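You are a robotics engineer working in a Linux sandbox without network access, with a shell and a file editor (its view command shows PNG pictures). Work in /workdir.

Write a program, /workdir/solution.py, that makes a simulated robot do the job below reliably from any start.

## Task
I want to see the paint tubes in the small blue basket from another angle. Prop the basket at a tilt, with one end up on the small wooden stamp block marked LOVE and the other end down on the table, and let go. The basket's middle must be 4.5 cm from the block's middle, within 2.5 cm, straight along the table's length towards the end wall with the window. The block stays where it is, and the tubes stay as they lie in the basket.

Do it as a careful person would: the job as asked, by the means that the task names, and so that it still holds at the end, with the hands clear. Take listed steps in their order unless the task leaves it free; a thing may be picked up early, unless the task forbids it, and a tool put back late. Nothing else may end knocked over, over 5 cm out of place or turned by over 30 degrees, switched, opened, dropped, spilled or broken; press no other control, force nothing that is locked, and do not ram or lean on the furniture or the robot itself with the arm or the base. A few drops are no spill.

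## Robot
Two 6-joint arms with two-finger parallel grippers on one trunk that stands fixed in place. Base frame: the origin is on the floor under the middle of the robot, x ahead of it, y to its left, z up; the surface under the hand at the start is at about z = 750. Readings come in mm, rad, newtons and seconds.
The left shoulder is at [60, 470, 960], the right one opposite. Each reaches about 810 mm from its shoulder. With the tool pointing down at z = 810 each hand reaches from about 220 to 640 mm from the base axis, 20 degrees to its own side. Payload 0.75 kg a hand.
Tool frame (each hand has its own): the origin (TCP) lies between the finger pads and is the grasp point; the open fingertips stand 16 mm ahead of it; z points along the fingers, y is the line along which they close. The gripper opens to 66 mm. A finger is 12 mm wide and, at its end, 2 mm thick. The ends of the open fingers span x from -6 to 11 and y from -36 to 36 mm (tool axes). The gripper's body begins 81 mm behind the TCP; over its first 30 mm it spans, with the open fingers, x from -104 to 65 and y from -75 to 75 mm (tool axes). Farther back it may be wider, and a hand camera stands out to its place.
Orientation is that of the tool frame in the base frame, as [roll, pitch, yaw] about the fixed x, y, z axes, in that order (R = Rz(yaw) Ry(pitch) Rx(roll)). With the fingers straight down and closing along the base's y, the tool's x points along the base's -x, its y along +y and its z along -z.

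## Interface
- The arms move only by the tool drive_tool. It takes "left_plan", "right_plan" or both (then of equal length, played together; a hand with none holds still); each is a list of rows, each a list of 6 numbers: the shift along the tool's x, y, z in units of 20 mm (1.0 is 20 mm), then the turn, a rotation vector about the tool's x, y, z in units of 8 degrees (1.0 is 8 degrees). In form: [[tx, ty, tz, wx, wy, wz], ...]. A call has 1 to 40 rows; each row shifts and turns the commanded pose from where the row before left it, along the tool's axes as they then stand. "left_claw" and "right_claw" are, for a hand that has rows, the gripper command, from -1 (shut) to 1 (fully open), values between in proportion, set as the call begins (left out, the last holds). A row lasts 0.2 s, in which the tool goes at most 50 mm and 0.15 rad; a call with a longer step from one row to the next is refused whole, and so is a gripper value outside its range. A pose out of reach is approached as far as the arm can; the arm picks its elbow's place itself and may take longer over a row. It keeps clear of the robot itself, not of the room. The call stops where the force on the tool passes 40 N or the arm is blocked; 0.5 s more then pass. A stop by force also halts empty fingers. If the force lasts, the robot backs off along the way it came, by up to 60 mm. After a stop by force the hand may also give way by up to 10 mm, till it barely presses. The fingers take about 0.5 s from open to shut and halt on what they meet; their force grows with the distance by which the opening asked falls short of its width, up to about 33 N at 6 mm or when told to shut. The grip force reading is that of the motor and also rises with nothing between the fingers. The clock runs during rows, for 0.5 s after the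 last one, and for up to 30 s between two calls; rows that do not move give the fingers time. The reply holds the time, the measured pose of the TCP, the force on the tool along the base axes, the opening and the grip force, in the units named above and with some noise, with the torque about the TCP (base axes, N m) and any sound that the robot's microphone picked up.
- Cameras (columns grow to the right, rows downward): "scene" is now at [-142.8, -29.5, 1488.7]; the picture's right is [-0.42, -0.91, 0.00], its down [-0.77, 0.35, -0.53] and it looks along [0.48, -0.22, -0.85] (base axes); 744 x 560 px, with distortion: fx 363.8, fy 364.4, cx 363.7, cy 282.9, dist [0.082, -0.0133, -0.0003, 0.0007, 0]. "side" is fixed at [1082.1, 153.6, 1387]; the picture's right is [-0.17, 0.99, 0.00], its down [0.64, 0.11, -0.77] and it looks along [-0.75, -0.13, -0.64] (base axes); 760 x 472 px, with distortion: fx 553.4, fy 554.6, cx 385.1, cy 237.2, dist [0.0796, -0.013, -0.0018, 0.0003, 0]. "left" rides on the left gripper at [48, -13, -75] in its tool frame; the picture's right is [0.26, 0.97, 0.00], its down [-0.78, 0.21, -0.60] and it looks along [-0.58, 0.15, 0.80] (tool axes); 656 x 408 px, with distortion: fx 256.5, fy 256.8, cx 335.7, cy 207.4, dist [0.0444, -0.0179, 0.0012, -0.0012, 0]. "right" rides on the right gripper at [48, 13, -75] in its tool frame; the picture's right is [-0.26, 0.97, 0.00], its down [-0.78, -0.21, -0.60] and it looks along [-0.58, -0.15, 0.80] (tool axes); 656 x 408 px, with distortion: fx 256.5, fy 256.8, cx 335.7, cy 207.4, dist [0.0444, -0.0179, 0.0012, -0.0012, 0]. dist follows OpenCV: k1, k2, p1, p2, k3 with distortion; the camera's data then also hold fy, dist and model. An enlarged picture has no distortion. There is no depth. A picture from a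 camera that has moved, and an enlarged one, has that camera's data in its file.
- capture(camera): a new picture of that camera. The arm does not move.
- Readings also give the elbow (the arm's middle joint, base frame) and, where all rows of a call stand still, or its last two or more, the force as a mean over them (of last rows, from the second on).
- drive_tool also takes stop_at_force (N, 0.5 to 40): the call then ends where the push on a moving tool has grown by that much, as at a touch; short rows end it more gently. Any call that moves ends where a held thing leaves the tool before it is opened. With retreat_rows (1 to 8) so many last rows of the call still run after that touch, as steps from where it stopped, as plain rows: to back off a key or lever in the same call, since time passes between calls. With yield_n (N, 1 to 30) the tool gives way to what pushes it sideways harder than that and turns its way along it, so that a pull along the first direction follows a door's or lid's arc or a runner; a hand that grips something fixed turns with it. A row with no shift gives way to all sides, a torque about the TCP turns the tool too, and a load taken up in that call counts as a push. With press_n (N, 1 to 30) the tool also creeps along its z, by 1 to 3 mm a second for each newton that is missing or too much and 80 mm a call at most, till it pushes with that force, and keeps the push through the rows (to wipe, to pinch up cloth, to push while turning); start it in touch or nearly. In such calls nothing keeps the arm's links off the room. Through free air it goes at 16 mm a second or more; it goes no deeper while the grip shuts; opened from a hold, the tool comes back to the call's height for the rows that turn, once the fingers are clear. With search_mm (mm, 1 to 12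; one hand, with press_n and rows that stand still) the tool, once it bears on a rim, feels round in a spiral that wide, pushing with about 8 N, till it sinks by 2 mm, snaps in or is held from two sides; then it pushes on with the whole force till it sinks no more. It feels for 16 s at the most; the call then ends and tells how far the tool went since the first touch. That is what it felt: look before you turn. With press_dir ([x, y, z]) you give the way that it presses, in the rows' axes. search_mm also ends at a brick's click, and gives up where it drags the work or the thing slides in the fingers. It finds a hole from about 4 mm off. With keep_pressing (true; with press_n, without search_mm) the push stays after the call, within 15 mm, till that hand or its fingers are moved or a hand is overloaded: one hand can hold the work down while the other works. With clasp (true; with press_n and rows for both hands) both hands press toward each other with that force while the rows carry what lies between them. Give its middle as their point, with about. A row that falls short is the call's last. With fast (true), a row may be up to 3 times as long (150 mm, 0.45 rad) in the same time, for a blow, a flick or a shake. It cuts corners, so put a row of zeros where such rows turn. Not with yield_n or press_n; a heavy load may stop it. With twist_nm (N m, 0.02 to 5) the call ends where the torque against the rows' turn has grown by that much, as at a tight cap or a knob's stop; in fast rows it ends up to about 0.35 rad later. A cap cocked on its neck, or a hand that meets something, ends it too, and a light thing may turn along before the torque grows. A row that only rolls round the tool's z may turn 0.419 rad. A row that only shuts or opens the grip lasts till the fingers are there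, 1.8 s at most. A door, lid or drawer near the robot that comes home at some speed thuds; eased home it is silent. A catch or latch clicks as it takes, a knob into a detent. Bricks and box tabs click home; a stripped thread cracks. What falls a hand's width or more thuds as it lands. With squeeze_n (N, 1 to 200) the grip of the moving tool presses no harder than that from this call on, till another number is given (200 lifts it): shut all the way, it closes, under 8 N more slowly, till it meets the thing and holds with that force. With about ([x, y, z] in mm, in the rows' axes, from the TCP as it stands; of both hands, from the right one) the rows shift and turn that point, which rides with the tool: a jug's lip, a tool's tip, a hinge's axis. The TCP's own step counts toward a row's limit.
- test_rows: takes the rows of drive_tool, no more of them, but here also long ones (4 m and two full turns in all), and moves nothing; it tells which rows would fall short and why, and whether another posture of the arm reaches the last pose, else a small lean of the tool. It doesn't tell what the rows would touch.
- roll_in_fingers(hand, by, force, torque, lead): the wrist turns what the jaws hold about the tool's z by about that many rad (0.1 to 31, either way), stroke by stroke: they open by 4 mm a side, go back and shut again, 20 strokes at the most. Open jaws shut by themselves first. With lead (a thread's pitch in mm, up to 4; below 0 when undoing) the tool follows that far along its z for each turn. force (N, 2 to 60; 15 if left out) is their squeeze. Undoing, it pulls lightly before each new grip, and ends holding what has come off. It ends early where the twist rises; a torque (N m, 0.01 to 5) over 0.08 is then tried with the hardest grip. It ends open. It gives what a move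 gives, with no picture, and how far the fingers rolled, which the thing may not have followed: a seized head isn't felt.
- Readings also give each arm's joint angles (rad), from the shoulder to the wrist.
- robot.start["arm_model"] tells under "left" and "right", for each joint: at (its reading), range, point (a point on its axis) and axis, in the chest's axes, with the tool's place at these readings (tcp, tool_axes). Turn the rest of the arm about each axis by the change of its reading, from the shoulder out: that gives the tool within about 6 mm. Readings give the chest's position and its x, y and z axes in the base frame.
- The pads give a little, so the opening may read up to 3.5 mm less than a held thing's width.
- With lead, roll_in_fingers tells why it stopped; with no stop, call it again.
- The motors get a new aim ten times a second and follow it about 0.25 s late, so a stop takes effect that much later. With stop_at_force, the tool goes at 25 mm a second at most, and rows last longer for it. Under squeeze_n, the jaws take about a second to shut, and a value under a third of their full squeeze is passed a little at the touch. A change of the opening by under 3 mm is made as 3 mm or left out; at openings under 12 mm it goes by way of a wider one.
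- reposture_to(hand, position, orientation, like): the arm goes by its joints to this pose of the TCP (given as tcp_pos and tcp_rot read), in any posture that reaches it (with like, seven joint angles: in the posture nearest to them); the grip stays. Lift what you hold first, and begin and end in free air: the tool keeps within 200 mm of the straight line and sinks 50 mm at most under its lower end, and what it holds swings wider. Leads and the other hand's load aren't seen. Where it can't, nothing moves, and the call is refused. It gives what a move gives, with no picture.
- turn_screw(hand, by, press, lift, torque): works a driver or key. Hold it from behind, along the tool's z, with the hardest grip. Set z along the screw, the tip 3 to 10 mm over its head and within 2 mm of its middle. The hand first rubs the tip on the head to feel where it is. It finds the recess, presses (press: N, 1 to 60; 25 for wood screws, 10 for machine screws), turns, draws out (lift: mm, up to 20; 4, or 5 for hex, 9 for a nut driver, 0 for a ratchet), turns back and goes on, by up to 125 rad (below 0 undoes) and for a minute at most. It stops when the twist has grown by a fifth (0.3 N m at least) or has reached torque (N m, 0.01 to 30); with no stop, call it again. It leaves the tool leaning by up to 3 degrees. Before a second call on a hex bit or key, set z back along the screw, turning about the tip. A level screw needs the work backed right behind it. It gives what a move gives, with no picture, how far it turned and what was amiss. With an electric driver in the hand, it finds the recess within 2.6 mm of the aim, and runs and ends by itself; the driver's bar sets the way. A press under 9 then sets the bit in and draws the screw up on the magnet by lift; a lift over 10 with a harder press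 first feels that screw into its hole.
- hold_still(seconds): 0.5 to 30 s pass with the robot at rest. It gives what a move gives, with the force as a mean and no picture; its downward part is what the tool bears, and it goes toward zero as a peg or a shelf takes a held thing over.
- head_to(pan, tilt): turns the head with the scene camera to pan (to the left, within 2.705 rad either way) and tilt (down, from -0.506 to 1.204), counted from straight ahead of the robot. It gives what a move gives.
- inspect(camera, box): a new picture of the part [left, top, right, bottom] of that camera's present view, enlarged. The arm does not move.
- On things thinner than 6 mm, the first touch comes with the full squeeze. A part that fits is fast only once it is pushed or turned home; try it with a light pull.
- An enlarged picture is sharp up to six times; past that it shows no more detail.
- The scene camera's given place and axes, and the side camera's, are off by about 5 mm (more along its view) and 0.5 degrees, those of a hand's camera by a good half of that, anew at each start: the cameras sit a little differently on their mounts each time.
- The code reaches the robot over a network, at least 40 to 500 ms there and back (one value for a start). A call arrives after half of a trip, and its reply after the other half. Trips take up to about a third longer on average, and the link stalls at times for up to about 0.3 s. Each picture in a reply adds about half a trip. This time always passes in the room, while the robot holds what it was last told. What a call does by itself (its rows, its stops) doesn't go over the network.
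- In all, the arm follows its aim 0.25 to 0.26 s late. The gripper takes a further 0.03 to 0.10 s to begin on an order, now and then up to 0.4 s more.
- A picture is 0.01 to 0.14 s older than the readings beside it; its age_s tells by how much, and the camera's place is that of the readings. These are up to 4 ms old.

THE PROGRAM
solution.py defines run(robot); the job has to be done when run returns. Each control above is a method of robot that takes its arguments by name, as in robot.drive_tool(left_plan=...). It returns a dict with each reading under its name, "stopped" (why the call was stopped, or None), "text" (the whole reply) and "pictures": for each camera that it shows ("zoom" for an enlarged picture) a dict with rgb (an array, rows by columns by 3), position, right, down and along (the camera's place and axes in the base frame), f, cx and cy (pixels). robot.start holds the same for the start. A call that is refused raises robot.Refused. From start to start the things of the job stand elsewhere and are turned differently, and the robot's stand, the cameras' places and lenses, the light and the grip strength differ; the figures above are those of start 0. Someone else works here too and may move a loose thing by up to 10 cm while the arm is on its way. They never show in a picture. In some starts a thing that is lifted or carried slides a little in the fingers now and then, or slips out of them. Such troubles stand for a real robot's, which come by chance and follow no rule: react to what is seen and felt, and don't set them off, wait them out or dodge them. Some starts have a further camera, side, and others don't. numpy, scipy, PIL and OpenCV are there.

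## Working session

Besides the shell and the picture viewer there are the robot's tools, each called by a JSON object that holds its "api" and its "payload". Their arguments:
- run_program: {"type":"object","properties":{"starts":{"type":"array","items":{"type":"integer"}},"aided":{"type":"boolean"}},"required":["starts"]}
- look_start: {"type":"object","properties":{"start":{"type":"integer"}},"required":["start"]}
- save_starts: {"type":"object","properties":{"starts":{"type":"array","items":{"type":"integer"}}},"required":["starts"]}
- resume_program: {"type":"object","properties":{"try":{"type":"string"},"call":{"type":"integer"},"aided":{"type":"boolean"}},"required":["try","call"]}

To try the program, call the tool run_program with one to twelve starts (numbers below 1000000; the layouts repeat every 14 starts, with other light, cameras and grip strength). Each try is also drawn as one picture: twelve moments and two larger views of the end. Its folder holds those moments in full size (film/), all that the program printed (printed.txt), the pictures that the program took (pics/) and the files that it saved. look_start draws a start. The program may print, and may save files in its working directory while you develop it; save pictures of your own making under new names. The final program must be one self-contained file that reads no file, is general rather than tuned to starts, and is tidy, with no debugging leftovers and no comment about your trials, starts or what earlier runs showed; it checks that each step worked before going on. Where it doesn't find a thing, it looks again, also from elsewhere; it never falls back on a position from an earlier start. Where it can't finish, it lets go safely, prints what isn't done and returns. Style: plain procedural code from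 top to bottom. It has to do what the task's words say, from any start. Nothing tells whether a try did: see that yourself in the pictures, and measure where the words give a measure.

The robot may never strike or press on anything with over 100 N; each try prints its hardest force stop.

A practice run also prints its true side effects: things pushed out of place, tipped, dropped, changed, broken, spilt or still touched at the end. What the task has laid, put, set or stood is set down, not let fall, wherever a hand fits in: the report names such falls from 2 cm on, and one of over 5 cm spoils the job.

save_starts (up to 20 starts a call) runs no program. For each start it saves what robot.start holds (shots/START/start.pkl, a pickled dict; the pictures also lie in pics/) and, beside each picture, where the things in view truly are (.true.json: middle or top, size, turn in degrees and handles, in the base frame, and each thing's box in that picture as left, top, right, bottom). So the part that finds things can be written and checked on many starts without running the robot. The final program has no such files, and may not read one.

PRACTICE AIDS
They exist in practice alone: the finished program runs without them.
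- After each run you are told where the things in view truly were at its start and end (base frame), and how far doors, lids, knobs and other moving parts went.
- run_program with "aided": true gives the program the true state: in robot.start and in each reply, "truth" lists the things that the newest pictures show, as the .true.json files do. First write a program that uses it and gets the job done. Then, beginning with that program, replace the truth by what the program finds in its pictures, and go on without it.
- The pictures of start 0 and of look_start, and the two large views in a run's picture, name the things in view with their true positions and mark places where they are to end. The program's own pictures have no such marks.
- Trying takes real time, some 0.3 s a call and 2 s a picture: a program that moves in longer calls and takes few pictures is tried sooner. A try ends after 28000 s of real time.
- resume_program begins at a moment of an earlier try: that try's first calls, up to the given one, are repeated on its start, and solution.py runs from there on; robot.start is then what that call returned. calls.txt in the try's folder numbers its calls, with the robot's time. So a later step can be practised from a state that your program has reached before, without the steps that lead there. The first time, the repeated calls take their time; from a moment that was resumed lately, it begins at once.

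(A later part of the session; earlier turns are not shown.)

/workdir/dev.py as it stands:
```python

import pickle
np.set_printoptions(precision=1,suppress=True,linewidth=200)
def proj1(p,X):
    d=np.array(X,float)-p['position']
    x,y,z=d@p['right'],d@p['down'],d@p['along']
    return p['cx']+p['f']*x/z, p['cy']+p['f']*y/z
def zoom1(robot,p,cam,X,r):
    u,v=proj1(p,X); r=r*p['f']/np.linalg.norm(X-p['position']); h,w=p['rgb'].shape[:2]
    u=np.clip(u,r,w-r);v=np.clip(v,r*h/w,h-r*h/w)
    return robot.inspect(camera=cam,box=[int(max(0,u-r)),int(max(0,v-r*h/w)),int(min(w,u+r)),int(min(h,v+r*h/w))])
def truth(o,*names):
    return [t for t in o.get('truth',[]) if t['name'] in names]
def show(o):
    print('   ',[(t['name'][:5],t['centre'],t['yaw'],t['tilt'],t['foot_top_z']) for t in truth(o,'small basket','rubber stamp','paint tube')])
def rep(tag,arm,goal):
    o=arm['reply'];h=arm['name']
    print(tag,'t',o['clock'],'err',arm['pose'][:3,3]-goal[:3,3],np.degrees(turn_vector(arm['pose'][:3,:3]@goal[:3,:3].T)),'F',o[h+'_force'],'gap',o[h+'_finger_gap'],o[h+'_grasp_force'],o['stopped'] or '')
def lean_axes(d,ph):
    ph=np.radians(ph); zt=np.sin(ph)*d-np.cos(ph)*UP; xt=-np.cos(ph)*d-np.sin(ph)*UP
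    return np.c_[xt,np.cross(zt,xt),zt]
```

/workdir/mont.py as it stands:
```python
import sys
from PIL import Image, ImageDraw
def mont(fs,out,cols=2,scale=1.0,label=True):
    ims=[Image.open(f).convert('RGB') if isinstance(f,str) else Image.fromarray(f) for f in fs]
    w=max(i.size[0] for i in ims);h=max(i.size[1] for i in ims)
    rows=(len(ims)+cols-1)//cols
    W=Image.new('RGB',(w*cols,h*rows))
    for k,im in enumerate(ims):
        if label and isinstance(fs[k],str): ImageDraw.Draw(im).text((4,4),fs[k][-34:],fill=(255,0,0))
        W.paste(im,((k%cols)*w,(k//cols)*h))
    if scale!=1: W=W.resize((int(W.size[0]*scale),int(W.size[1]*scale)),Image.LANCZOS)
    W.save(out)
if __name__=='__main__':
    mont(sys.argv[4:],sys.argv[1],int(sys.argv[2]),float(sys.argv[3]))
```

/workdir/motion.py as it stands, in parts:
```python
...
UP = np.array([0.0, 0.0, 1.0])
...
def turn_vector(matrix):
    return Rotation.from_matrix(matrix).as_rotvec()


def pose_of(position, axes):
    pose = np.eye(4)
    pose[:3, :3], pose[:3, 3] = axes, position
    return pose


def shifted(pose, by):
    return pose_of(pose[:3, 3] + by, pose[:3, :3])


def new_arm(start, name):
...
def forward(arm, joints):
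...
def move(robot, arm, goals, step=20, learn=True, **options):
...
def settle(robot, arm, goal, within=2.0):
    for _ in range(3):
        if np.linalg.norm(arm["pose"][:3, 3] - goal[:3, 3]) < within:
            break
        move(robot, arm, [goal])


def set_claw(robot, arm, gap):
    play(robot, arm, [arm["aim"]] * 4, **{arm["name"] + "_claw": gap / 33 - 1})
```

View /workdir/pics/a.png

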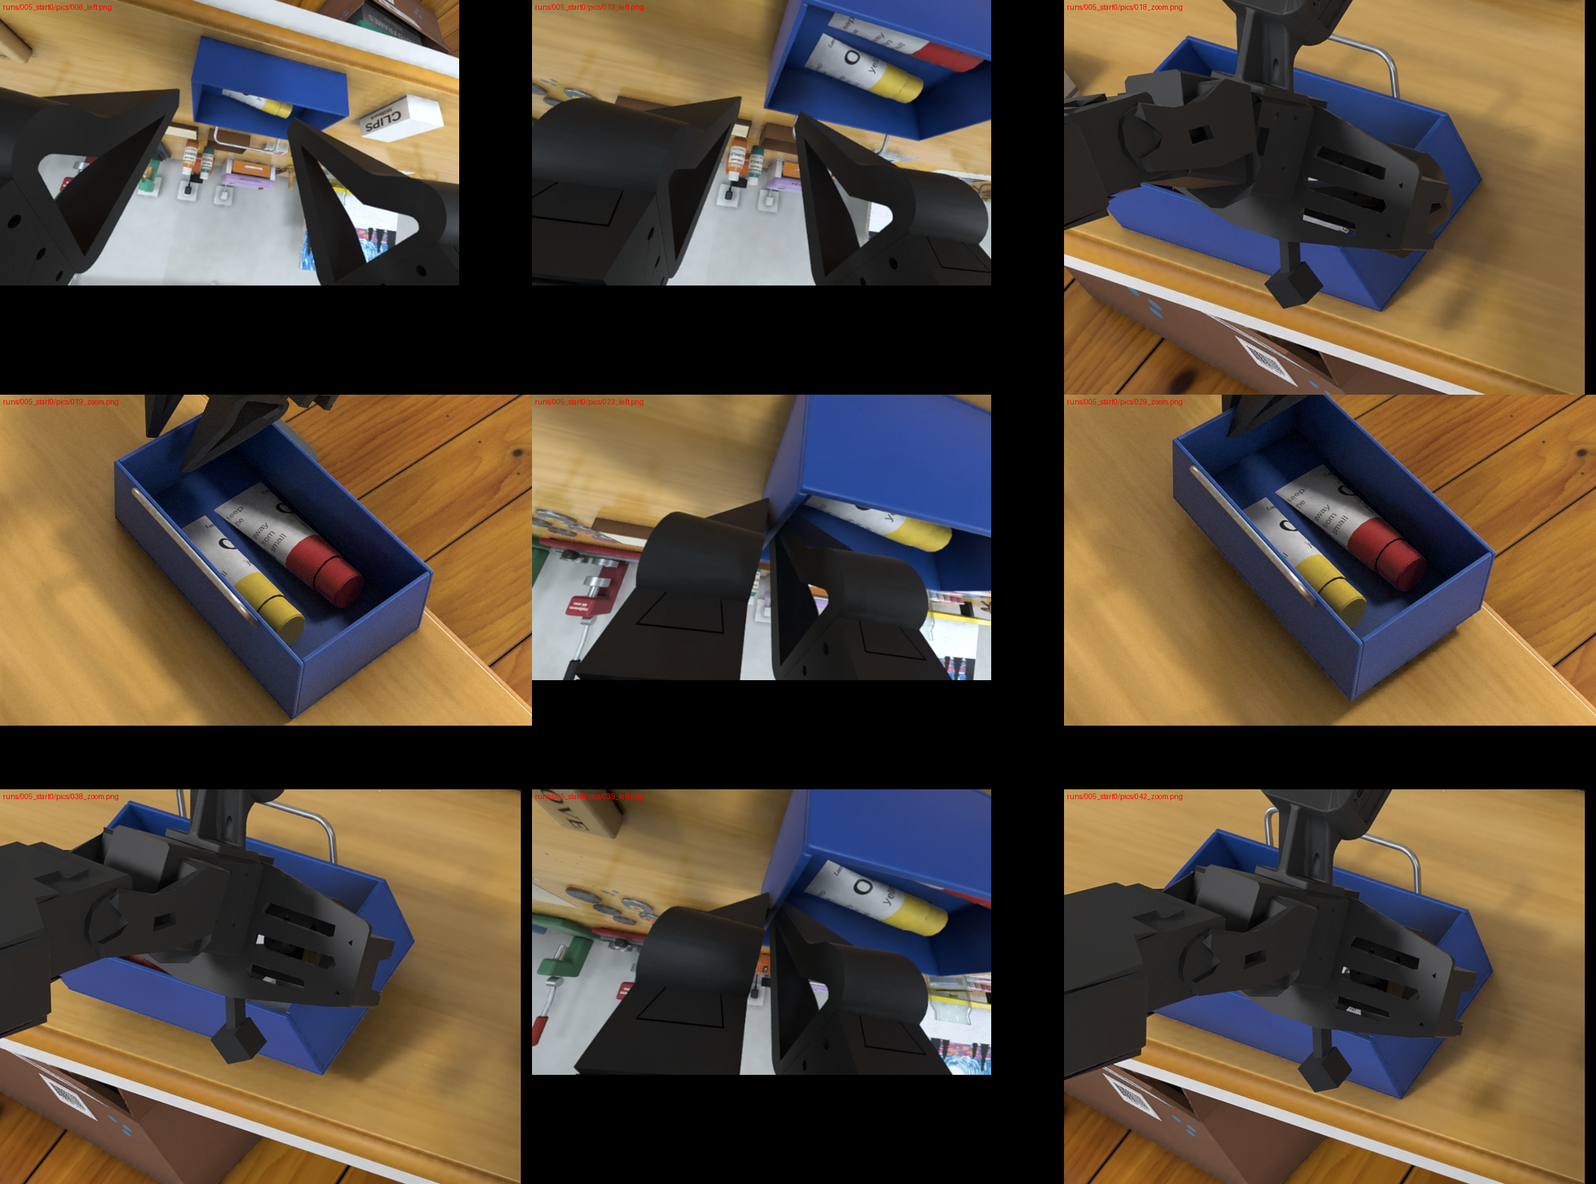

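```bash
cd /workdir; cat >> dev.py <<'E'
import builtins
_logf=open('out.txt','w')
def print(*a,**k):
    builtins.print(*a,**k,file=_logf); _logf.flush()
E
cat motion.py dev.py - > solution.py <<'E'
def run(robot):
    s=robot.start; L=new_arm(s,'left'); R=new_arm(s,'right'); log=[]
    a=np.array([1,1,0])/2**.5; b=np.cross(UP,a)
    st={}
    def upd(o):
        for t in truth(o,'small basket'): st['B']=np.array(t['centre'])+7.5*b; st['B'][2]=750
        for t in truth(o,'rubber stamp'): st['S']=np.array(t['centre'])
    upd(s)
    def go(tag,arm,goal,step=20,fine=True,**kw):
        move(robot,arm,[goal],step,**kw); rep(tag,arm,goal); show(arm['reply'])
        if fine: settle(robot,arm,goal); rep('   ',arm,goal)
    def look(tag,arm,X=None,r=170):
        o=zoom1(robot,s['pictures']['scene'],'scene',X,r) if X is not None else robot.capture(camera=arm)
        show(o); log.append((tag,o)); upd(o)
    go('park',R,pose_of([300,-330,1080],R['pose'][:3,:3]),40,False)
    go('park',L,pose_of([330,450,1080],L['pose'][:3,:3]),40,False)
    look('full','scene')
    look('wide',None,(st['B']+st['S'])/2,380)
    look('basket',None,st['B'],170)
    look('block',None,st['S'],170)
    A=lean_axes(-b,45); G=pose_of(st['B']+83.5*a+47*UP,A)
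    V=shifted(G,-130*A[:,2]+40*A[:,0]-50*a)
    go('high',L,shifted(V,80*UP),30,False)
    go('view',L,V); look('view','left')
    look('basket2',None,st['B'],170)
    G=pose_of(st['B']+83.5*a+47*UP,A)
    set_claw(robot,L,34)
    go('above',L,shifted(G,-60*A[:,2]+20*UP)); look('above','left')
    look('wide2',None,(st['B']+st['S'])/2,380)
    for k in range(0,60,6):
        P=shifted(G,50*UP-(40+k)*b); row=np.linalg.inv(forward(L,L['aim'])[0])@P
        o=robot.test_rows(left_plan=[np.r_[row[:3,3]/20,turn_vector(row[:3,:3])/np.radians(8)].tolist()])
        print('wrist',np.linalg.norm(P[:3,3]-200*A[:,2]-[60,470,960]).round(),o['text'][:130])
    pickle.dump(log,open('log.pkl','wb'))
E
```

```text
(no output)
```

{"api": "run_program", "payload": {"starts": [1,2,3,4,5,6,7,8,9,10,11,12], "aided": true}}

```text
start 1: the program ran to its end; ended at 18 s after 24 calls; force stops 0; side effects: none; picture: runs/006_start1/film.png
truly, at the start (base frame, mm): small basket middle [562.0, 63.0, 789.0], turned -45.0 degrees; craft table top [538.0, -325.0, 750.0], turned -45.0 degrees; paint tube middle [542.0, 85.0, 767.0], turned -45.0 degrees; paint tube middle [574.0, 53.0, 767.0], turned -45.0 degrees; rubber stamp middle [442.0, -126.0, 762.0], turned -45.0 degrees
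truly, at the end (base frame, mm): small basket middle [562.0, 63.0, 789.0], turned -45.0 degrees; craft table top [538.0, -325.0, 750.0], turned -45.0 degrees; paint tube middle [542.0, 85.0, 767.0], turned -45.0 degrees; paint tube middle [574.0, 53.0, 767.0], turned -45.0 degrees; clip box middle [827.0, 304.0, 767.0], turned -45.0 degrees; kraft gift box middle [849.0, -14.0, 765.0], turned -135.0 degrees; wooden plaque middle [764.0, -106.0, 756.0], turned -135.0 degrees; rubber stamp middle [442.0, -126.0, 762.0], turned -45.0 degrees; filled resin mould middle [947.0, 71.0, 758.0], turned -135.0 degrees; gift tag middle [379.0, -513.0, 751.0], turned -135.0 degrees; plain card middle [481.0, -438.0, 750.0], turned -135.0 degrees; gift box lid middle [690.0, -201.0, 760.0], turned -135.0 degrees; separated paint bottle middle [845.0, -138.0, 800.0], turned -135.0 degrees; badge back middle [538.0, -339.0, 753.0], turned -135.0 degrees; filled resin mould middle [1011.0, 135.0, 758.0], turned -135.0 degrees; badge back middle [580.0, -382.0, 753.0], turned -135.0 degrees

start 2: the program ran to its end; ended at 24 s after 30 calls; force stops 0; side effects: none; picture: runs/006_start2/film.png
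truly, at the start (base frame, mm): small basket middle [597.0, 136.0, 789.0], turned -45.0 degrees; craft table top [467.0, -325.0, 750.0], turned -45.0 degrees; rubber stamp middle [412.0, -107.0, 762.0], turned -45.0 degrees
truly, at the end (base frame, mm): small basket middle [597.0, 136.0, 789.0], turned -45.0 degrees; craft table top [467.0, -325.0, 750.0], turned -45.0 degrees; paint tube middle [576.0, 158.0, 767.0], turned -45.0 degrees; paint tube middle [609.0, 125.0, 767.0], turned -45.0 degrees; clip box middle [757.0, 304.0, 767.0], turned -45.0 degrees; kraft gift box middle [778.0, -14.0, 765.0], turned -135.0 degrees; filled resin mould middle [877.0, 71.0, 758.0], turned -135.0 degrees; filled resin mould middle [940.0, 134.0, 758.0], turned -135.0 degrees; wooden plaque middle [693.0, -106.0, 756.0], turned -135.0 degrees; plain card middle [410.0, -438.0, 750.0], turned -135.0 degrees; badge back middle [467.0, -339.0, 753.0], turned -135.0 degrees; gift tag middle [308.0, -513.0, 751.0], turned -135.0 degrees; separated paint bottle middle [774.0, -138.0, 800.0], turned -135.0 degrees; badge back middle [509.0, -382.0, 753.0], turned -135.0 degrees; rubber stamp middle [412.0, -107.0, 762.0], turned -45.0 degrees; badge front middle [523.0, -283.0, 754.0], turned -135.0 degrees

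start 3: the program ran to its end; ended at 21 s after 26 calls; force stops 0; side effects: none; picture: runs/006_start3/film.png
truly, at the start (base frame, mm): small basket middle [597.0, 49.0, 789.0], turned -45.0 degrees; craft table top [537.0, -325.0, 750.0], turned -45.0 degrees; rubber stamp middle [470.0, -121.0, 762.0], turned -45.0 degrees; paint tube middle [576.0, 71.0, 767.0], turned -45.0 degrees; paint tube middle [609.0, 39.0, 767.0], turned -45.0 degrees; badge back middle [537.0, -339.0, 753.0], turned -135.0 degrees; badge front middle [594.0, -283.0, 754.0], turned -135.0 degrees; plain card middle [481.0, -438.0, 750.0], turned -135.0 degrees
truly, at the end (base frame, mm): small basket middle [597.0, 49.0, 789.0], turned -45.0 degrees; craft table top [537.0, -325.0, 750.0], turned -45.0 degrees; paint tube middle [576.0, 71.0, 767.0], turned -45.0 degrees; paint tube middle [609.0, 39.0, 767.0], turned -45.0 degrees; clip box middle [827.0, 304.0, 767.0], turned -45.0 degrees; kraft gift box middle [849.0, -14.0, 765.0], turned -135.0 degrees; wooden plaque middle [764.0, -106.0, 756.0], turned -135.0 degrees; rubber stamp middle [470.0, -121.0, 762.0], turned -45.0 degrees; filled resin mould middle [948.0, 71.0, 758.0], turned -135.0 degrees; gift box lid middle [689.0, -202.0, 760.0], turned -135.0 degrees; separated paint bottle middle [845.0, -138.0, 800.0], turned -135.0 degrees; gift tag middle [378.0, -513.0, 751.0], turned -135.0 degrees; plain card middle [481.0, -438.0, 750.0], turned -135.0 degrees; filled resin mould middle [1011.0, 134.0, 758.0], turned -135.0 degrees; separated paint bottle middle [912.0, -134.0, 800.0], turned -135.0 degrees; badge back middle [537.0, -339.0, 753.0], turned -135.0 degrees

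start 4: the program ran to its end; ended at 22 s after 30 calls; force stops 0; side effects: none; picture: runs/006_start4/film.png
truly, at the start (base frame, mm): small basket middle [637.0, 87.0, 789.0], turned -45.0 degrees; craft table top [467.0, -396.0, 750.0], turned -45.0 degrees; rubber stamp middle [487.0, -126.0, 762.0], turned -45.0 degrees; badge front middle [523.0, -353.0, 754.0], turned -135.0 degrees; paint tube middle [617.0, 109.0, 767.0], turned -45.0 degrees; badge back middle [467.0, -410.0, 753.0], turned -135.0 degrees; gift box lid middle [619.0, -272.0, 760.0], turned -135.0 degrees
truly, at the end (base frame, mm): small basket middle [637.0, 87.0, 789.0], turned -45.0 degrees; craft table top [467.0, -396.0, 750.0], turned -45.0 degrees; paint tube middle [617.0, 109.0, 767.0], turned -45.0 degrees; paint tube middle [649.0, 77.0, 767.0], turned -45.0 degrees; clip box middle [757.0, 234.0, 767.0], turned -45.0 degrees; filled resin mould middle [877.0, 0.0, 758.0], turned -135.0 degrees; kraft gift box middle [778.0, -85.0, 765.0], turned -135.0 degrees; filled resin mould middle [940.0, 64.0, 758.0], turned -135.0 degrees; rubber stamp middle [487.0, -126.0, 762.0], turned -45.0 degrees; wooden plaque middle [693.0, -177.0, 756.0], turned -135.0 degrees; badge back middle [467.0, -410.0, 753.0], turned -135.0 degrees; plain card middle [410.0, -509.0, 750.0], turned -135.0 degrees; badge front middle [523.0, -353.0, 754.0], turned -135.0 degrees; separated paint bottle middle [774.0, -208.0, 800.0], turned -135.0 degrees; badge back middle [509.0, -452.0, 753.0], turned -135.0 degrees; gift tag middle [308.0, -583.0, 751.0], turned -135.0 degrees

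start 5: the program ran to its end; ended at 25 s after 29 calls; force stops 0; side effects: none; picture: runs/006_start5/film.png
truly, at the start (base frame, mm): small basket middle [601.0, 162.0, 789.0], turned -45.0 degrees; craft table top [467.0, -325.0, 750.0], turned -45.0 degrees; rubber stamp middle [435.0, -115.0, 762.0], turned -45.0 degrees; badge front middle [523.0, -283.0, 754.0], turned -135.0 degrees; badge back middle [467.0, -339.0, 753.0], turned -135.0 degrees; gift box lid middle [619.0, -202.0, 760.0], turned -135.0 degrees; badge front middle [566.0, -325.0, 754.0], turned -135.0 degrees; badge back middle [509.0, -382.0, 753.0], turned -135.0 degrees; plain card middle [410.0, -438.0, 750.0], turned -135.0 degrees
truly, at the end (base frame, mm): small basket middle [601.0, 162.0, 789.0], turned -45.0 degrees; craft table top [467.0, -325.0, 750.0], turned -45.0 degrees; paint tube middle [580.0, 184.0, 767.0], turned -45.0 degrees; paint tube middle [612.0, 151.0, 767.0], turned -45.0 degrees; clip box middle [757.0, 304.0, 767.0], turned -45.0 degrees; filled resin mould middle [877.0, 71.0, 758.0], turned -135.0 degrees; kraft gift box middle [778.0, -14.0, 765.0], turned -135.0 degrees; filled resin mould middle [940.0, 134.0, 758.0], turned -135.0 degrees; plain card middle [410.0, -438.0, 750.0], turned -135.0 degrees; badge back middle [467.0, -339.0, 753.0], turned -135.0 degrees; gift tag middle [308.0, -513.0, 751.0], turned -135.0 degrees; wooden plaque middle [693.0, -106.0, 756.0], turned -135.0 degrees; badge back middle [509.0, -382.0, 753.0], turned -135.0 degrees; badge front middle [523.0, -283.0, 754.0], turned -135.0 degrees; rubber stamp middle [435.0, -115.0, 762.0], turned -45.0 degrees; badge back middle [552.0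, -424.0, 753.0], turned -135.0 degrees

start 6: the program ran to its end; ended at 18 s after 27 calls; force stops 0; side effects: none; picture: runs/006_start6/film.png
truly, at the start (base frame, mm): small basket middle [611.0, 175.0, 789.0], turned -45.0 degrees; craft table top [467.0, -325.0, 750.0], turned -45.0 degrees; rubber stamp middle [455.0, -118.0, 762.0], turned -45.0 degrees; paint tube middle [590.0, 197.0, 767.0], turned -45.0 degrees; badge front middle [523.0, -283.0, 754.0], turned -135.0 degrees; paint tube middle [623.0, 165.0, 767.0], turned -45.0 degrees; badge back middle [467.0, -339.0, 753.0], turned -135.0 degrees; gift box lid middle [619.0, -202.0, 760.0], turned -135.0 degrees; badge front middle [566.0, -325.0, 754.0], turned -135.0 degrees; badge back middle [509.0, -382.0, 753.0], turned -135.0 degrees; plain card middle [410.0, -438.0, 750.0], turned -135.0 degrees; wooden plaque middle [693.0, -106.0, 756.0], turned -135.0 degrees
truly, at the end (base frame, mm): small basket middle [611.0, 175.0, 789.0], turned -45.0 degrees; craft table top [467.0, -325.0, 750.0], turned -45.0 degrees; paint tube middle [590.0, 197.0, 767.0], turned -45.0 degrees; paint tube middle [623.0, 165.0, 767.0], turned -45.0 degrees; clip box middle [757.0, 304.0, 767.0], turned -45.0 degrees; filled resin mould middle [877.0, 71.0, 758.0], turned -135.0 degrees; kraft gift box middle [778.0, -14.0, 765.0], turned -135.0 degrees; filled resin mould middle [940.0, 134.0, 758.0], turned -135.0 degrees; plain card middle [410.0, -438.0, 750.0], turned -135.0 degrees; badge back middle [467.0, -339.0, 753.0], turned -135.0 degrees; gift tag middle [308.0, -513.0, 751.0], turned -135.0 degrees; badge back middle [509.0, -382.0, 753.0], turned -135.0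 degrees; wooden plaque middle [693.0, -106.0, 756.0], turned -135.0 degrees; badge front middle [523.0, -283.0, 754.0], turned -135.0 degrees; rubber stamp middle [455.0, -118.0, 762.0], turned -45.0 degrees; badge front middle [566.0, -325.0, 754.0], turned -135.0 degrees

start 7: the program ran to its end; ended at 26 s after 27 calls; force stops 0; side effects: none; picture: runs/006_start7/film.png
truly, at the start (base frame, mm): small basket middle [591.0, 35.0, 789.0], turned -45.0 degrees; craft table top [467.0, -325.0, 750.0], turned -45.0 degrees; rubber stamp middle [455.0, -120.0, 762.0], turned -45.0 degrees; badge back middle [467.0, -339.0, 753.0], turned -135.0 degrees; paint tube middle [571.0, 57.0, 767.0], turned -45.0 degrees; badge front middle [523.0, -283.0, 754.0], turned -135.0 degrees; badge back middle [509.0, -382.0, 753.0], turned -135.0 degrees; paint tube middle [603.0, 25.0, 767.0], turned -45.0 degrees; badge front middle [566.0, -325.0, 754.0], turned -135.0 degrees; plain card middle [410.0, -438.0, 750.0], turned -135.0 degrees; gift box lid middle [619.0, -202.0, 760.0], turned -135.0 degrees; badge back middle [552.0, -424.0, 753.0], turned -135.0 degrees; badge front middle [608.0, -368.0, 754.0], turned -135.0 degrees; gift tag middle [308.0, -513.0, 751.0], turned -135.0 degrees; wooden rosette middle [672.0, -262.0, 754.0], turned -135.0 degrees
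truly, at the end (base frame, mm): small basket middle [591.0, 35.0, 789.0], turned -45.0 degrees; craft table top [467.0, -325.0, 750.0], turned -45.0 degrees; paint tube middle [571.0, 57.0, 767.0], turned -45.0 degrees; paint tube middle [603.0, 25.0, 767.0], turned -45.0 degrees; kraft gift box middle [778.0, -14.0, 765.0], turned -135.0 degrees; clip box middle [757.0, 304.0, 767.0], turned -45.0 degrees; wooden plaque middle [693.0, -106.0, 756.0], turned -135.0 degrees; filled resin mould middle [877.0, 71.0, 758.0], turned -135.0 degrees; rubber stamp middle [455.0, -120.0, 762.0], turned -45.0 degrees; separated paint bottle middle [774.0, -138.0, 800.0], turned -135.0 degrees; gift box lid middle [619.0, -202.0, 760.0], turned -135.0 degrees; filled resin mould middle [940.0, 134.0, 758.0], turned -135.0 degrees; separated paint bottle middle [841.0, -134.0, 800.0], turned -135.0 degrees; plain card middle [410.0, -438.0, 750.0], turned -135.0 degrees; badge back middle [467.0, -339.0, 753.0], turned -135.0 degrees; gift tag middle [308.0, -513.0, 751.0], turned -135.0 degrees

start 8: the program ran to its end; ended at 20 s after 24 calls; force stops 0; side effects: none; picture: runs/006_start8/film.png
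truly, at the start (base frame, mm): small basket middle [682.0, 173.0, 789.0], turned -45.0 degrees; craft table top [467.0, -325.0, 750.0], turned -45.0 degrees; rubber stamp middle [485.0, -95.0, 762.0], turned -45.0 degrees; paint tube middle [661.0, 195.0, 767.0], turned -45.0 degrees; badge front middle [523.0, -283.0, 754.0], turned -135.0 degrees; gift box lid middle [619.0, -201.0, 760.0], turned -135.0 degrees; badge back middle [467.0, -339.0, 753.0], turned -135.0 degrees; paint tube middle [694.0, 162.0, 767.0], turned -45.0 degrees; badge front middle [566.0, -325.0, 754.0], turned -135.0 degrees; wooden plaque middle [693.0, -106.0, 756.0], turned -135.0 degrees; clip box middle [756.0, 304.0, 767.0], turned -45.0 degrees; badge back middle [509.0, -382.0, 753.0], turned -135.0 degrees
truly, at the end (base frame, mm): small basket middle [682.0, 173.0, 789.0], turned -45.0 degrees; craft table top [467.0, -325.0, 750.0], turned -45.0 degrees; clip box middle [756.0, 304.0, 767.0], turned -45.0 degrees; paint tube middle [661.0, 195.0, 767.0], turned -45.0 degrees; paint tube middle [694.0, 162.0, 767.0], turned -45.0 degrees; filled resin mould middle [877.0, 71.0, 758.0], turned -135.0 degrees; filled resin mould middle [940.0, 135.0, 758.0], turned -135.0 degrees; kraft gift box middle [778.0, -14.0, 765.0], turned -135.0 degrees; plain card middle [410.0, -438.0, 750.0], turned -135.0 degrees; badge back middle [467.0, -339.0, 753.0], turned -135.0 degrees; gift tag middle [308.0, -513.0, 751.0], turned -135.0 degrees; wooden plaque middle [693.0, -106.0, 756.0], turned -135.0 degrees; paint dish middle [1043.0, 110.0, 755.0], turned -45.0 degrees; badge back middle [509.0, -382.0, 753.0], turned -135.0 degrees; badge front middle [523.0, -283.0, 754.0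], turned -135.0 degrees; separated paint bottle middle [774.0, -138.0, 800.0], turned -135.0 degrees

start 9: the program ran to its end; ended at 22 s after 30 calls; force stops 0; side effects: none; picture: runs/006_start9/film.png
truly, at the start (base frame, mm): small basket middle [619.0, 125.0, 789.0], turned -45.0 degrees; craft table top [467.0, -325.0, 750.0], turned -45.0 degrees; rubber stamp middle [467.0, -126.0, 762.0], turned -45.0 degrees; badge front middle [523.0, -283.0, 754.0], turned -135.0 degrees; badge back middle [467.0, -339.0, 753.0], turned -135.0 degrees; gift box lid middle [619.0, -201.0, 760.0], turned -135.0 degrees; badge front middle [566.0, -325.0, 754.0], turned -135.0 degrees; badge back middle [509.0, -382.0, 753.0], turned -135.0 degrees; plain card middle [410.0, -438.0, 750.0], turned -135.0 degrees; wooden plaque middle [693.0, -106.0, 756.0], turned -135.0 degrees; wooden rosette middle [672.0, -261.0, 754.0], turned -135.0 degrees; badge front middle [608.0, -367.0, 754.0], turned -135.0 degrees; paint tube middle [598.0, 147.0, 767.0], turned -45.0 degrees; badge back middle [552.0, -424.0, 753.0], turned -135.0 degrees; paint tube middle [631.0, 115.0, 767.0], turned -45.0 degrees
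truly, at the end (base frame, mm): small basket middle [619.0, 125.0, 789.0], turned -45.0 degrees; craft table top [467.0, -325.0, 750.0], turned -45.0 degrees; paint tube middle [598.0, 147.0, 767.0], turned -45.0 degrees; paint tube middle [631.0, 115.0, 767.0], turned -45.0 degrees; clip box middle [756.0, 304.0, 767.0], turned -45.0 degrees; kraft gift box middle [778.0, -14.0, 765.0], turned -135.0 degrees; filled resin mould middle [877.0, 71.0, 758.0], turned -135.0 degrees; filled resin mould middle [940.0, 135.0, 758.0], turned -135.0 degrees; wooden plaque middle [693.0, -106.0, 756.0], turned -135.0 degrees; plain card middle [410.0, -438.0, 750.0], turned -135.0 degrees; badge back middle [467.0, -339.0, 753.0], turned -135.0 degrees; gift tag middle [308.0, -513.0, 751.0], turned -135.0 degrees; separated paint bottle middle [774.0, -138.0, 800.0], turned -135.0 degrees; badge back middle [509.0, -382.0, 753.0], turned -135.0 degrees; badge front middle [523.0, -283.0, 754.0], turned -135.0 degrees; rubber stamp middle [467.0, -126.0, 762.0], turned -45.0 degrees

start 10: the program ran to its end; ended at 22 s after 27 calls; force stops 0; side effects: none; picture: runs/006_start10/film.png
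truly, at the start (base frame, mm): small basket middle [575.0, 105.0, 789.0], turned -45.0 degrees; craft table top [467.0, -325.0, 750.0], turned -45.0 degrees; rubber stamp middle [455.0, -145.0, 762.0], turned -45.0 degrees; paint tube middle [554.0, 127.0, 767.0], turned -45.0 degrees; paint tube middle [587.0, 95.0, 767.0], turned -45.0 degrees; badge back middle [467.0, -339.0, 753.0], turned -135.0 degrees; badge front middle [523.0, -283.0, 754.0], turned -135.0 degrees; badge back middle [509.0, -382.0, 753.0], turned -135.0 degrees; badge front middle [566.0, -325.0, 754.0], turned -135.0 degrees; gift box lid middle [619.0, -201.0, 760.0], turned -135.0 degrees; plain card middle [410.0, -438.0, 750.0], turned -135.0 degrees; badge back middle [552.0, -424.0, 753.0], turned -135.0 degrees; badge front middle [608.0, -367.0, 754.0], turned -135.0 degrees; wooden rosette middle [672.0, -261.0, 754.0], turned -135.0 degrees; gift tag middle [308.0, -513.0, 751.0], turned -135.0 degrees; wooden plaque middle [693.0, -106.0, 756.0], turned -135.0 degrees
truly, at the end (base frame, mm): small basket middle [575.0, 105.0, 789.0], turned -45.0 degrees; craft table top [467.0, -325.0, 750.0], turned -45.0 degrees; paint tube middle [554.0, 127.0, 767.0], turned -45.0 degrees; paint tube middle [587.0, 95.0, 767.0], turned -45.0 degrees; clip box middle [756.0, 304.0, 767.0], turned -45.0 degrees; kraft gift box middle [778.0, -14.0, 765.0], turned -135.0 degrees; filled resin mould middle [877.0, 71.0, 758.0], turned -135.0 degrees; wooden plaque middle [693.0, -106.0, 756.0], turned -135.0 degrees; filled resin mould middle [940.0, 135.0, 758.0], turned -135.0 degrees; plain card middle [410.0, -438.0, 750.0], turned -135.0 degrees; badge back middle [467.0, -339.0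, 753.0], turned -135.0 degrees; gift tag middle [308.0, -513.0, 751.0], turned -135.0 degrees; rubber stamp middle [455.0, -145.0, 762.0], turned -45.0 degrees; separated paint bottle middle [774.0, -138.0, 800.0], turned -135.0 degrees; badge back middle [509.0, -382.0, 753.0], turned -135.0 degrees; badge front middle [523.0, -283.0, 754.0], turned -135.0 degrees

start 11: the program ran to its end; ended at 18 s after 26 calls; force stops 0; side effects: none; picture: runs/006_start11/film.png
truly, at the start (base frame, mm): small basket middle [536.0, 62.0, 789.0], turned -45.0 degrees; craft table top [431.0, -361.0, 750.0], turned -45.0 degrees; rubber stamp middle [454.0, -148.0, 762.0], turned -45.0 degrees; badge front middle [488.0, -318.0, 754.0], turned -135.0 degrees; badge back middle [431.0, -375.0, 753.0], turned -135.0 degrees; gift box lid middle [583.0, -237.0, 760.0], turned -135.0 degrees; badge front middle [530.0, -361.0, 754.0], turned -135.0 degrees; badge back middle [474.0, -417.0, 753.0], turned -135.0 degrees; paint tube middle [515.0, 84.0, 767.0], turned -45.0 degrees; plain card middle [375.0, -474.0, 750.0], turned -135.0 degrees; paint tube middle [548.0, 52.0, 767.0], turned -45.0 degrees; wooden plaque middle [658.0, -141.0, 756.0], turned -135.0 degrees; wooden rosette middle [636.0, -297.0, 754.0], turned -135.0 degrees; badge front middle [573.0, -403.0, 754.0], turned -135.0 degrees
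truly, at the end (base frame, mm): small basket middle [536.0, 62.0, 789.0], turned -45.0 degrees; craft table top [431.0, -361.0, 750.0], turned -45.0 degrees; paint tube middle [515.0, 84.0, 767.0], turned -45.0 degrees; paint tube middle [548.0, 52.0, 767.0], turned -45.0 degrees; clip box middle [721.0, 269.0, 767.0], turned -45.0 degrees; kraft gift box middle [742.0, -49.0, 765.0], turned -135.0 degrees; filled resin mould middle [841.0, 35.0, 758.0], turned -135.0 degrees; wooden plaque middle [658.0, -141.0, 756.0], turned -135.0 degrees; rubber stamp middle [454.0, -148.0, 762.0], turned -45.0 degrees; badge back middle [431.0, -375.0, 753.0], turned -135.0 degrees; filled resin mould middle [905.0, 99.0, 758.0], turned -135.0 degrees; plain card middle [375.0, -474.0, 750.0], turned -135.0 degrees; badge front middle [488.0, -318.0, 754.0], turned -135.0 degrees; badge back middle [474.0, -417.0, 753.0], turned -135.0 degrees; separated paint bottle middle [739.0, -173.0, 800.0], turned -135.0 degrees; gift tag middle [272.0, -548.0, 751.0], turned -135.0 degrees

start 12: the program ran to its end; ended at 24 s after 28 calls; force stops 0; side effects: none; picture: runs/006_start12/film.png
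truly, at the start (base frame, mm): small basket middle [607.0, 130.0, 789.0], turned -45.0 degrees; craft table top [467.0, -325.0, 750.0], turned -45.0 degrees; rubber stamp middle [495.0, -92.0, 762.0], turned -45.0 degrees; badge front middle [523.0, -283.0, 754.0], turned -135.0 degrees; badge back middle [467.0, -339.0, 753.0], turned -135.0 degrees; gift box lid middle [619.0, -202.0, 760.0], turned -135.0 degrees; badge front middle [566.0, -325.0, 754.0], turned -135.0 degrees; badge back middle [509.0, -382.0, 753.0], turned -135.0 degrees; plain card middle [410.0, -438.0, 750.0], turned -135.0 degrees; wooden plaque middle [693.0, -106.0, 756.0], turned -135.0 degrees; wooden rosette middle [672.0, -262.0, 754.0], turned -135.0 degrees; paint tube middle [586.0, 152.0, 767.0], turned -45.0 degrees; badge front middle [608.0, -368.0, 754.0], turned -135.0 degrees; paint tube middle [619.0, 119.0, 767.0], turned -45.0 degrees
truly, at the end (base frame, mm): small basket middle [607.0, 130.0, 789.0], turned -45.0 degrees; craft table top [467.0, -325.0, 750.0], turned -45.0 degrees; paint tube middle [586.0, 152.0, 767.0], turned -45.0 degrees; paint tube middle [619.0, 119.0, 767.0], turned -45.0 degrees; clip box middle [757.0, 304.0, 767.0], turned -45.0 degrees; kraft gift box middle [778.0, -14.0, 765.0], turned -135.0 degrees; filled resin mould middle [877.0, 71.0, 758.0], turned -135.0 degrees; filled resin mould middle [940.0, 134.0, 758.0], turned -135.0 degrees; wooden plaque middle [693.0, -106.0, 756.0], turned -135.0 degrees; plain card middle [410.0, -438.0, 750.0], turned -135.0 degrees; rubber stamp middle [495.0, -92.0, 762.0], turned -45.0 degrees; badge back middle [467.0, -339.0, 753.0], turned -135.0 degrees; gift tag middle [308.0, -513.0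, 751.0], turned -135.0 degrees; badge back middle [509.0, -382.0, 753.0], turned -135.0 degrees; separated paint bottle middle [774.0, -138.0, 800.0], turned -135.0 degrees; badge front middle [523.0, -283.0, 754.0], turned -135.0 degrees
```

```bash
cd /workdir; grep wrist runs/006_start4/out.txt | cut -c1-150; python3 - <<'E'
import pickle,numpy as np
from mont import mont
ims=[]
for i,tag in ((8,'wide'),(10,'wide'),(9,'wide'),(8,'view'),(10,'above'),(7,'view'),(8,'block'),(10,'block'),(4,'block')):
    log=dict(pickle.load(open(f'runs/006_start{i}/log.pkl','rb')))
    p=list(log[tag]['pictures'].values())[0]; ims.append(p['rgb']); print(i,tag,p['f'])
mont(ims,'pics/a.png',3,0.7)
for i in range(1,13):
    p=dict(pickle.load(open(f'runs/006_start{i}/log.pkl','rb')))['full']['pictures']['scene']; print(i,p['position'],p['f'],p['dist'][:2],p['model'])
E
```

```text
wrist 612.0 left hand would fall short: row 1 (row 1: joint 2 at its end (1 is at the shoulder); short by 11.0 mm and 0.0 rad; no clear postur
wrist 617.0 left hand would fall short: row 1 (row 1: joint 2 at its end (1 is at the shoulder); short by 17.0 mm and 0.0 rad; no clear postur
wrist 623.0 left hand would fall short: row 1 (row 1: joint 2 at its end (1 is at the shoulder); short by 23.0 mm and 0.0 rad; no clear postur
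wrist 629.0 left hand would fall short: row 1 (row 1: joint 2 at its end (1 is at the shoulder); short by 30.0 mm and 0.0 rad; no clear postur
wrist 634.0 left hand would fall short: row 1 (row 1: joint 2 at its end (1 is at the shoulder); short by 35.0 mm and 0.017 rad; no clear post
wrist 640.0 left hand would fall short: row 1 (row 1: joint 2 at its end (1 is at the shoulder); short by 41.0 mm and 0.017 rad; no clear post
wrist 645.0 left hand would fall short: row 1 (row 1: joint 2 at its end (1 is at the shoulder); short by 46.0 mm and 0.0 rad; no clear postur
wrist 651.0 left hand would fall short: row 1 (row 1: joint 2 at its end (1 is at the shoulder); short by 52.0 mm and 0.0 rad; no clear postur
wrist 657.0 left hand would fall short: row 1 (row 1: joint 2 at its end (1 is at the shoulder); short by 58.0 mm and 0.0 rad; no clear postur
wrist 662.0 left hand would fall short: row 1 (row 1: joint 2 at its end (1 is at the shoulder); short by 64.0 mm and 0.0 rad; no clear postur
8 wide 1024.8
10 wide 986.6
9 wide 1007.0
8 view 256.5
10 above 256.5
7 view 256.5
8 block 2123.7
10 block 2092.0
4 block 2163.1
1 [-145.9  -39.  1490.7] 260.5 [ 0.082  -0.0133] radial
2 [-137.2  -37.2 1499.2] 299.7 [ 0.082  -0.0133] radial
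3 [-138.3  -32.5 1495. ] 363.8 [ 0.082  -0.0133] radial
4 [-146.   -41.3 1492.2] 282.1 [ 0.082  -0.0133] radial
5 [-138.6  -33.1 1494.9] 353.8 [ 0.082  -0.0133] radial
6 [-150.3  -23.4 1480.1] 337.4 [ 0.082  -0.0133] radial
7 [-156.2  -35.7 1480.6] 292.6 [ 0.082  -0.0133] radial
8 [-139.8  -29.6 1492. ] 262.3 [ 0.082  -0.0133] radial
9 [-148.4  -29.5 1483.8] 317.1 [ 0.082  -0.0133] radial
10 [-152.  -34. 1483.] 301.0 [ 0.082  -0.0133] radial
11 [-153.3  -32.3 1481.2] 308.0 [ 0.082  -0.0133] radial
12 [-152.7  -24.4 1478.6] 318.6 [ 0.082  -0.0133] radial
```

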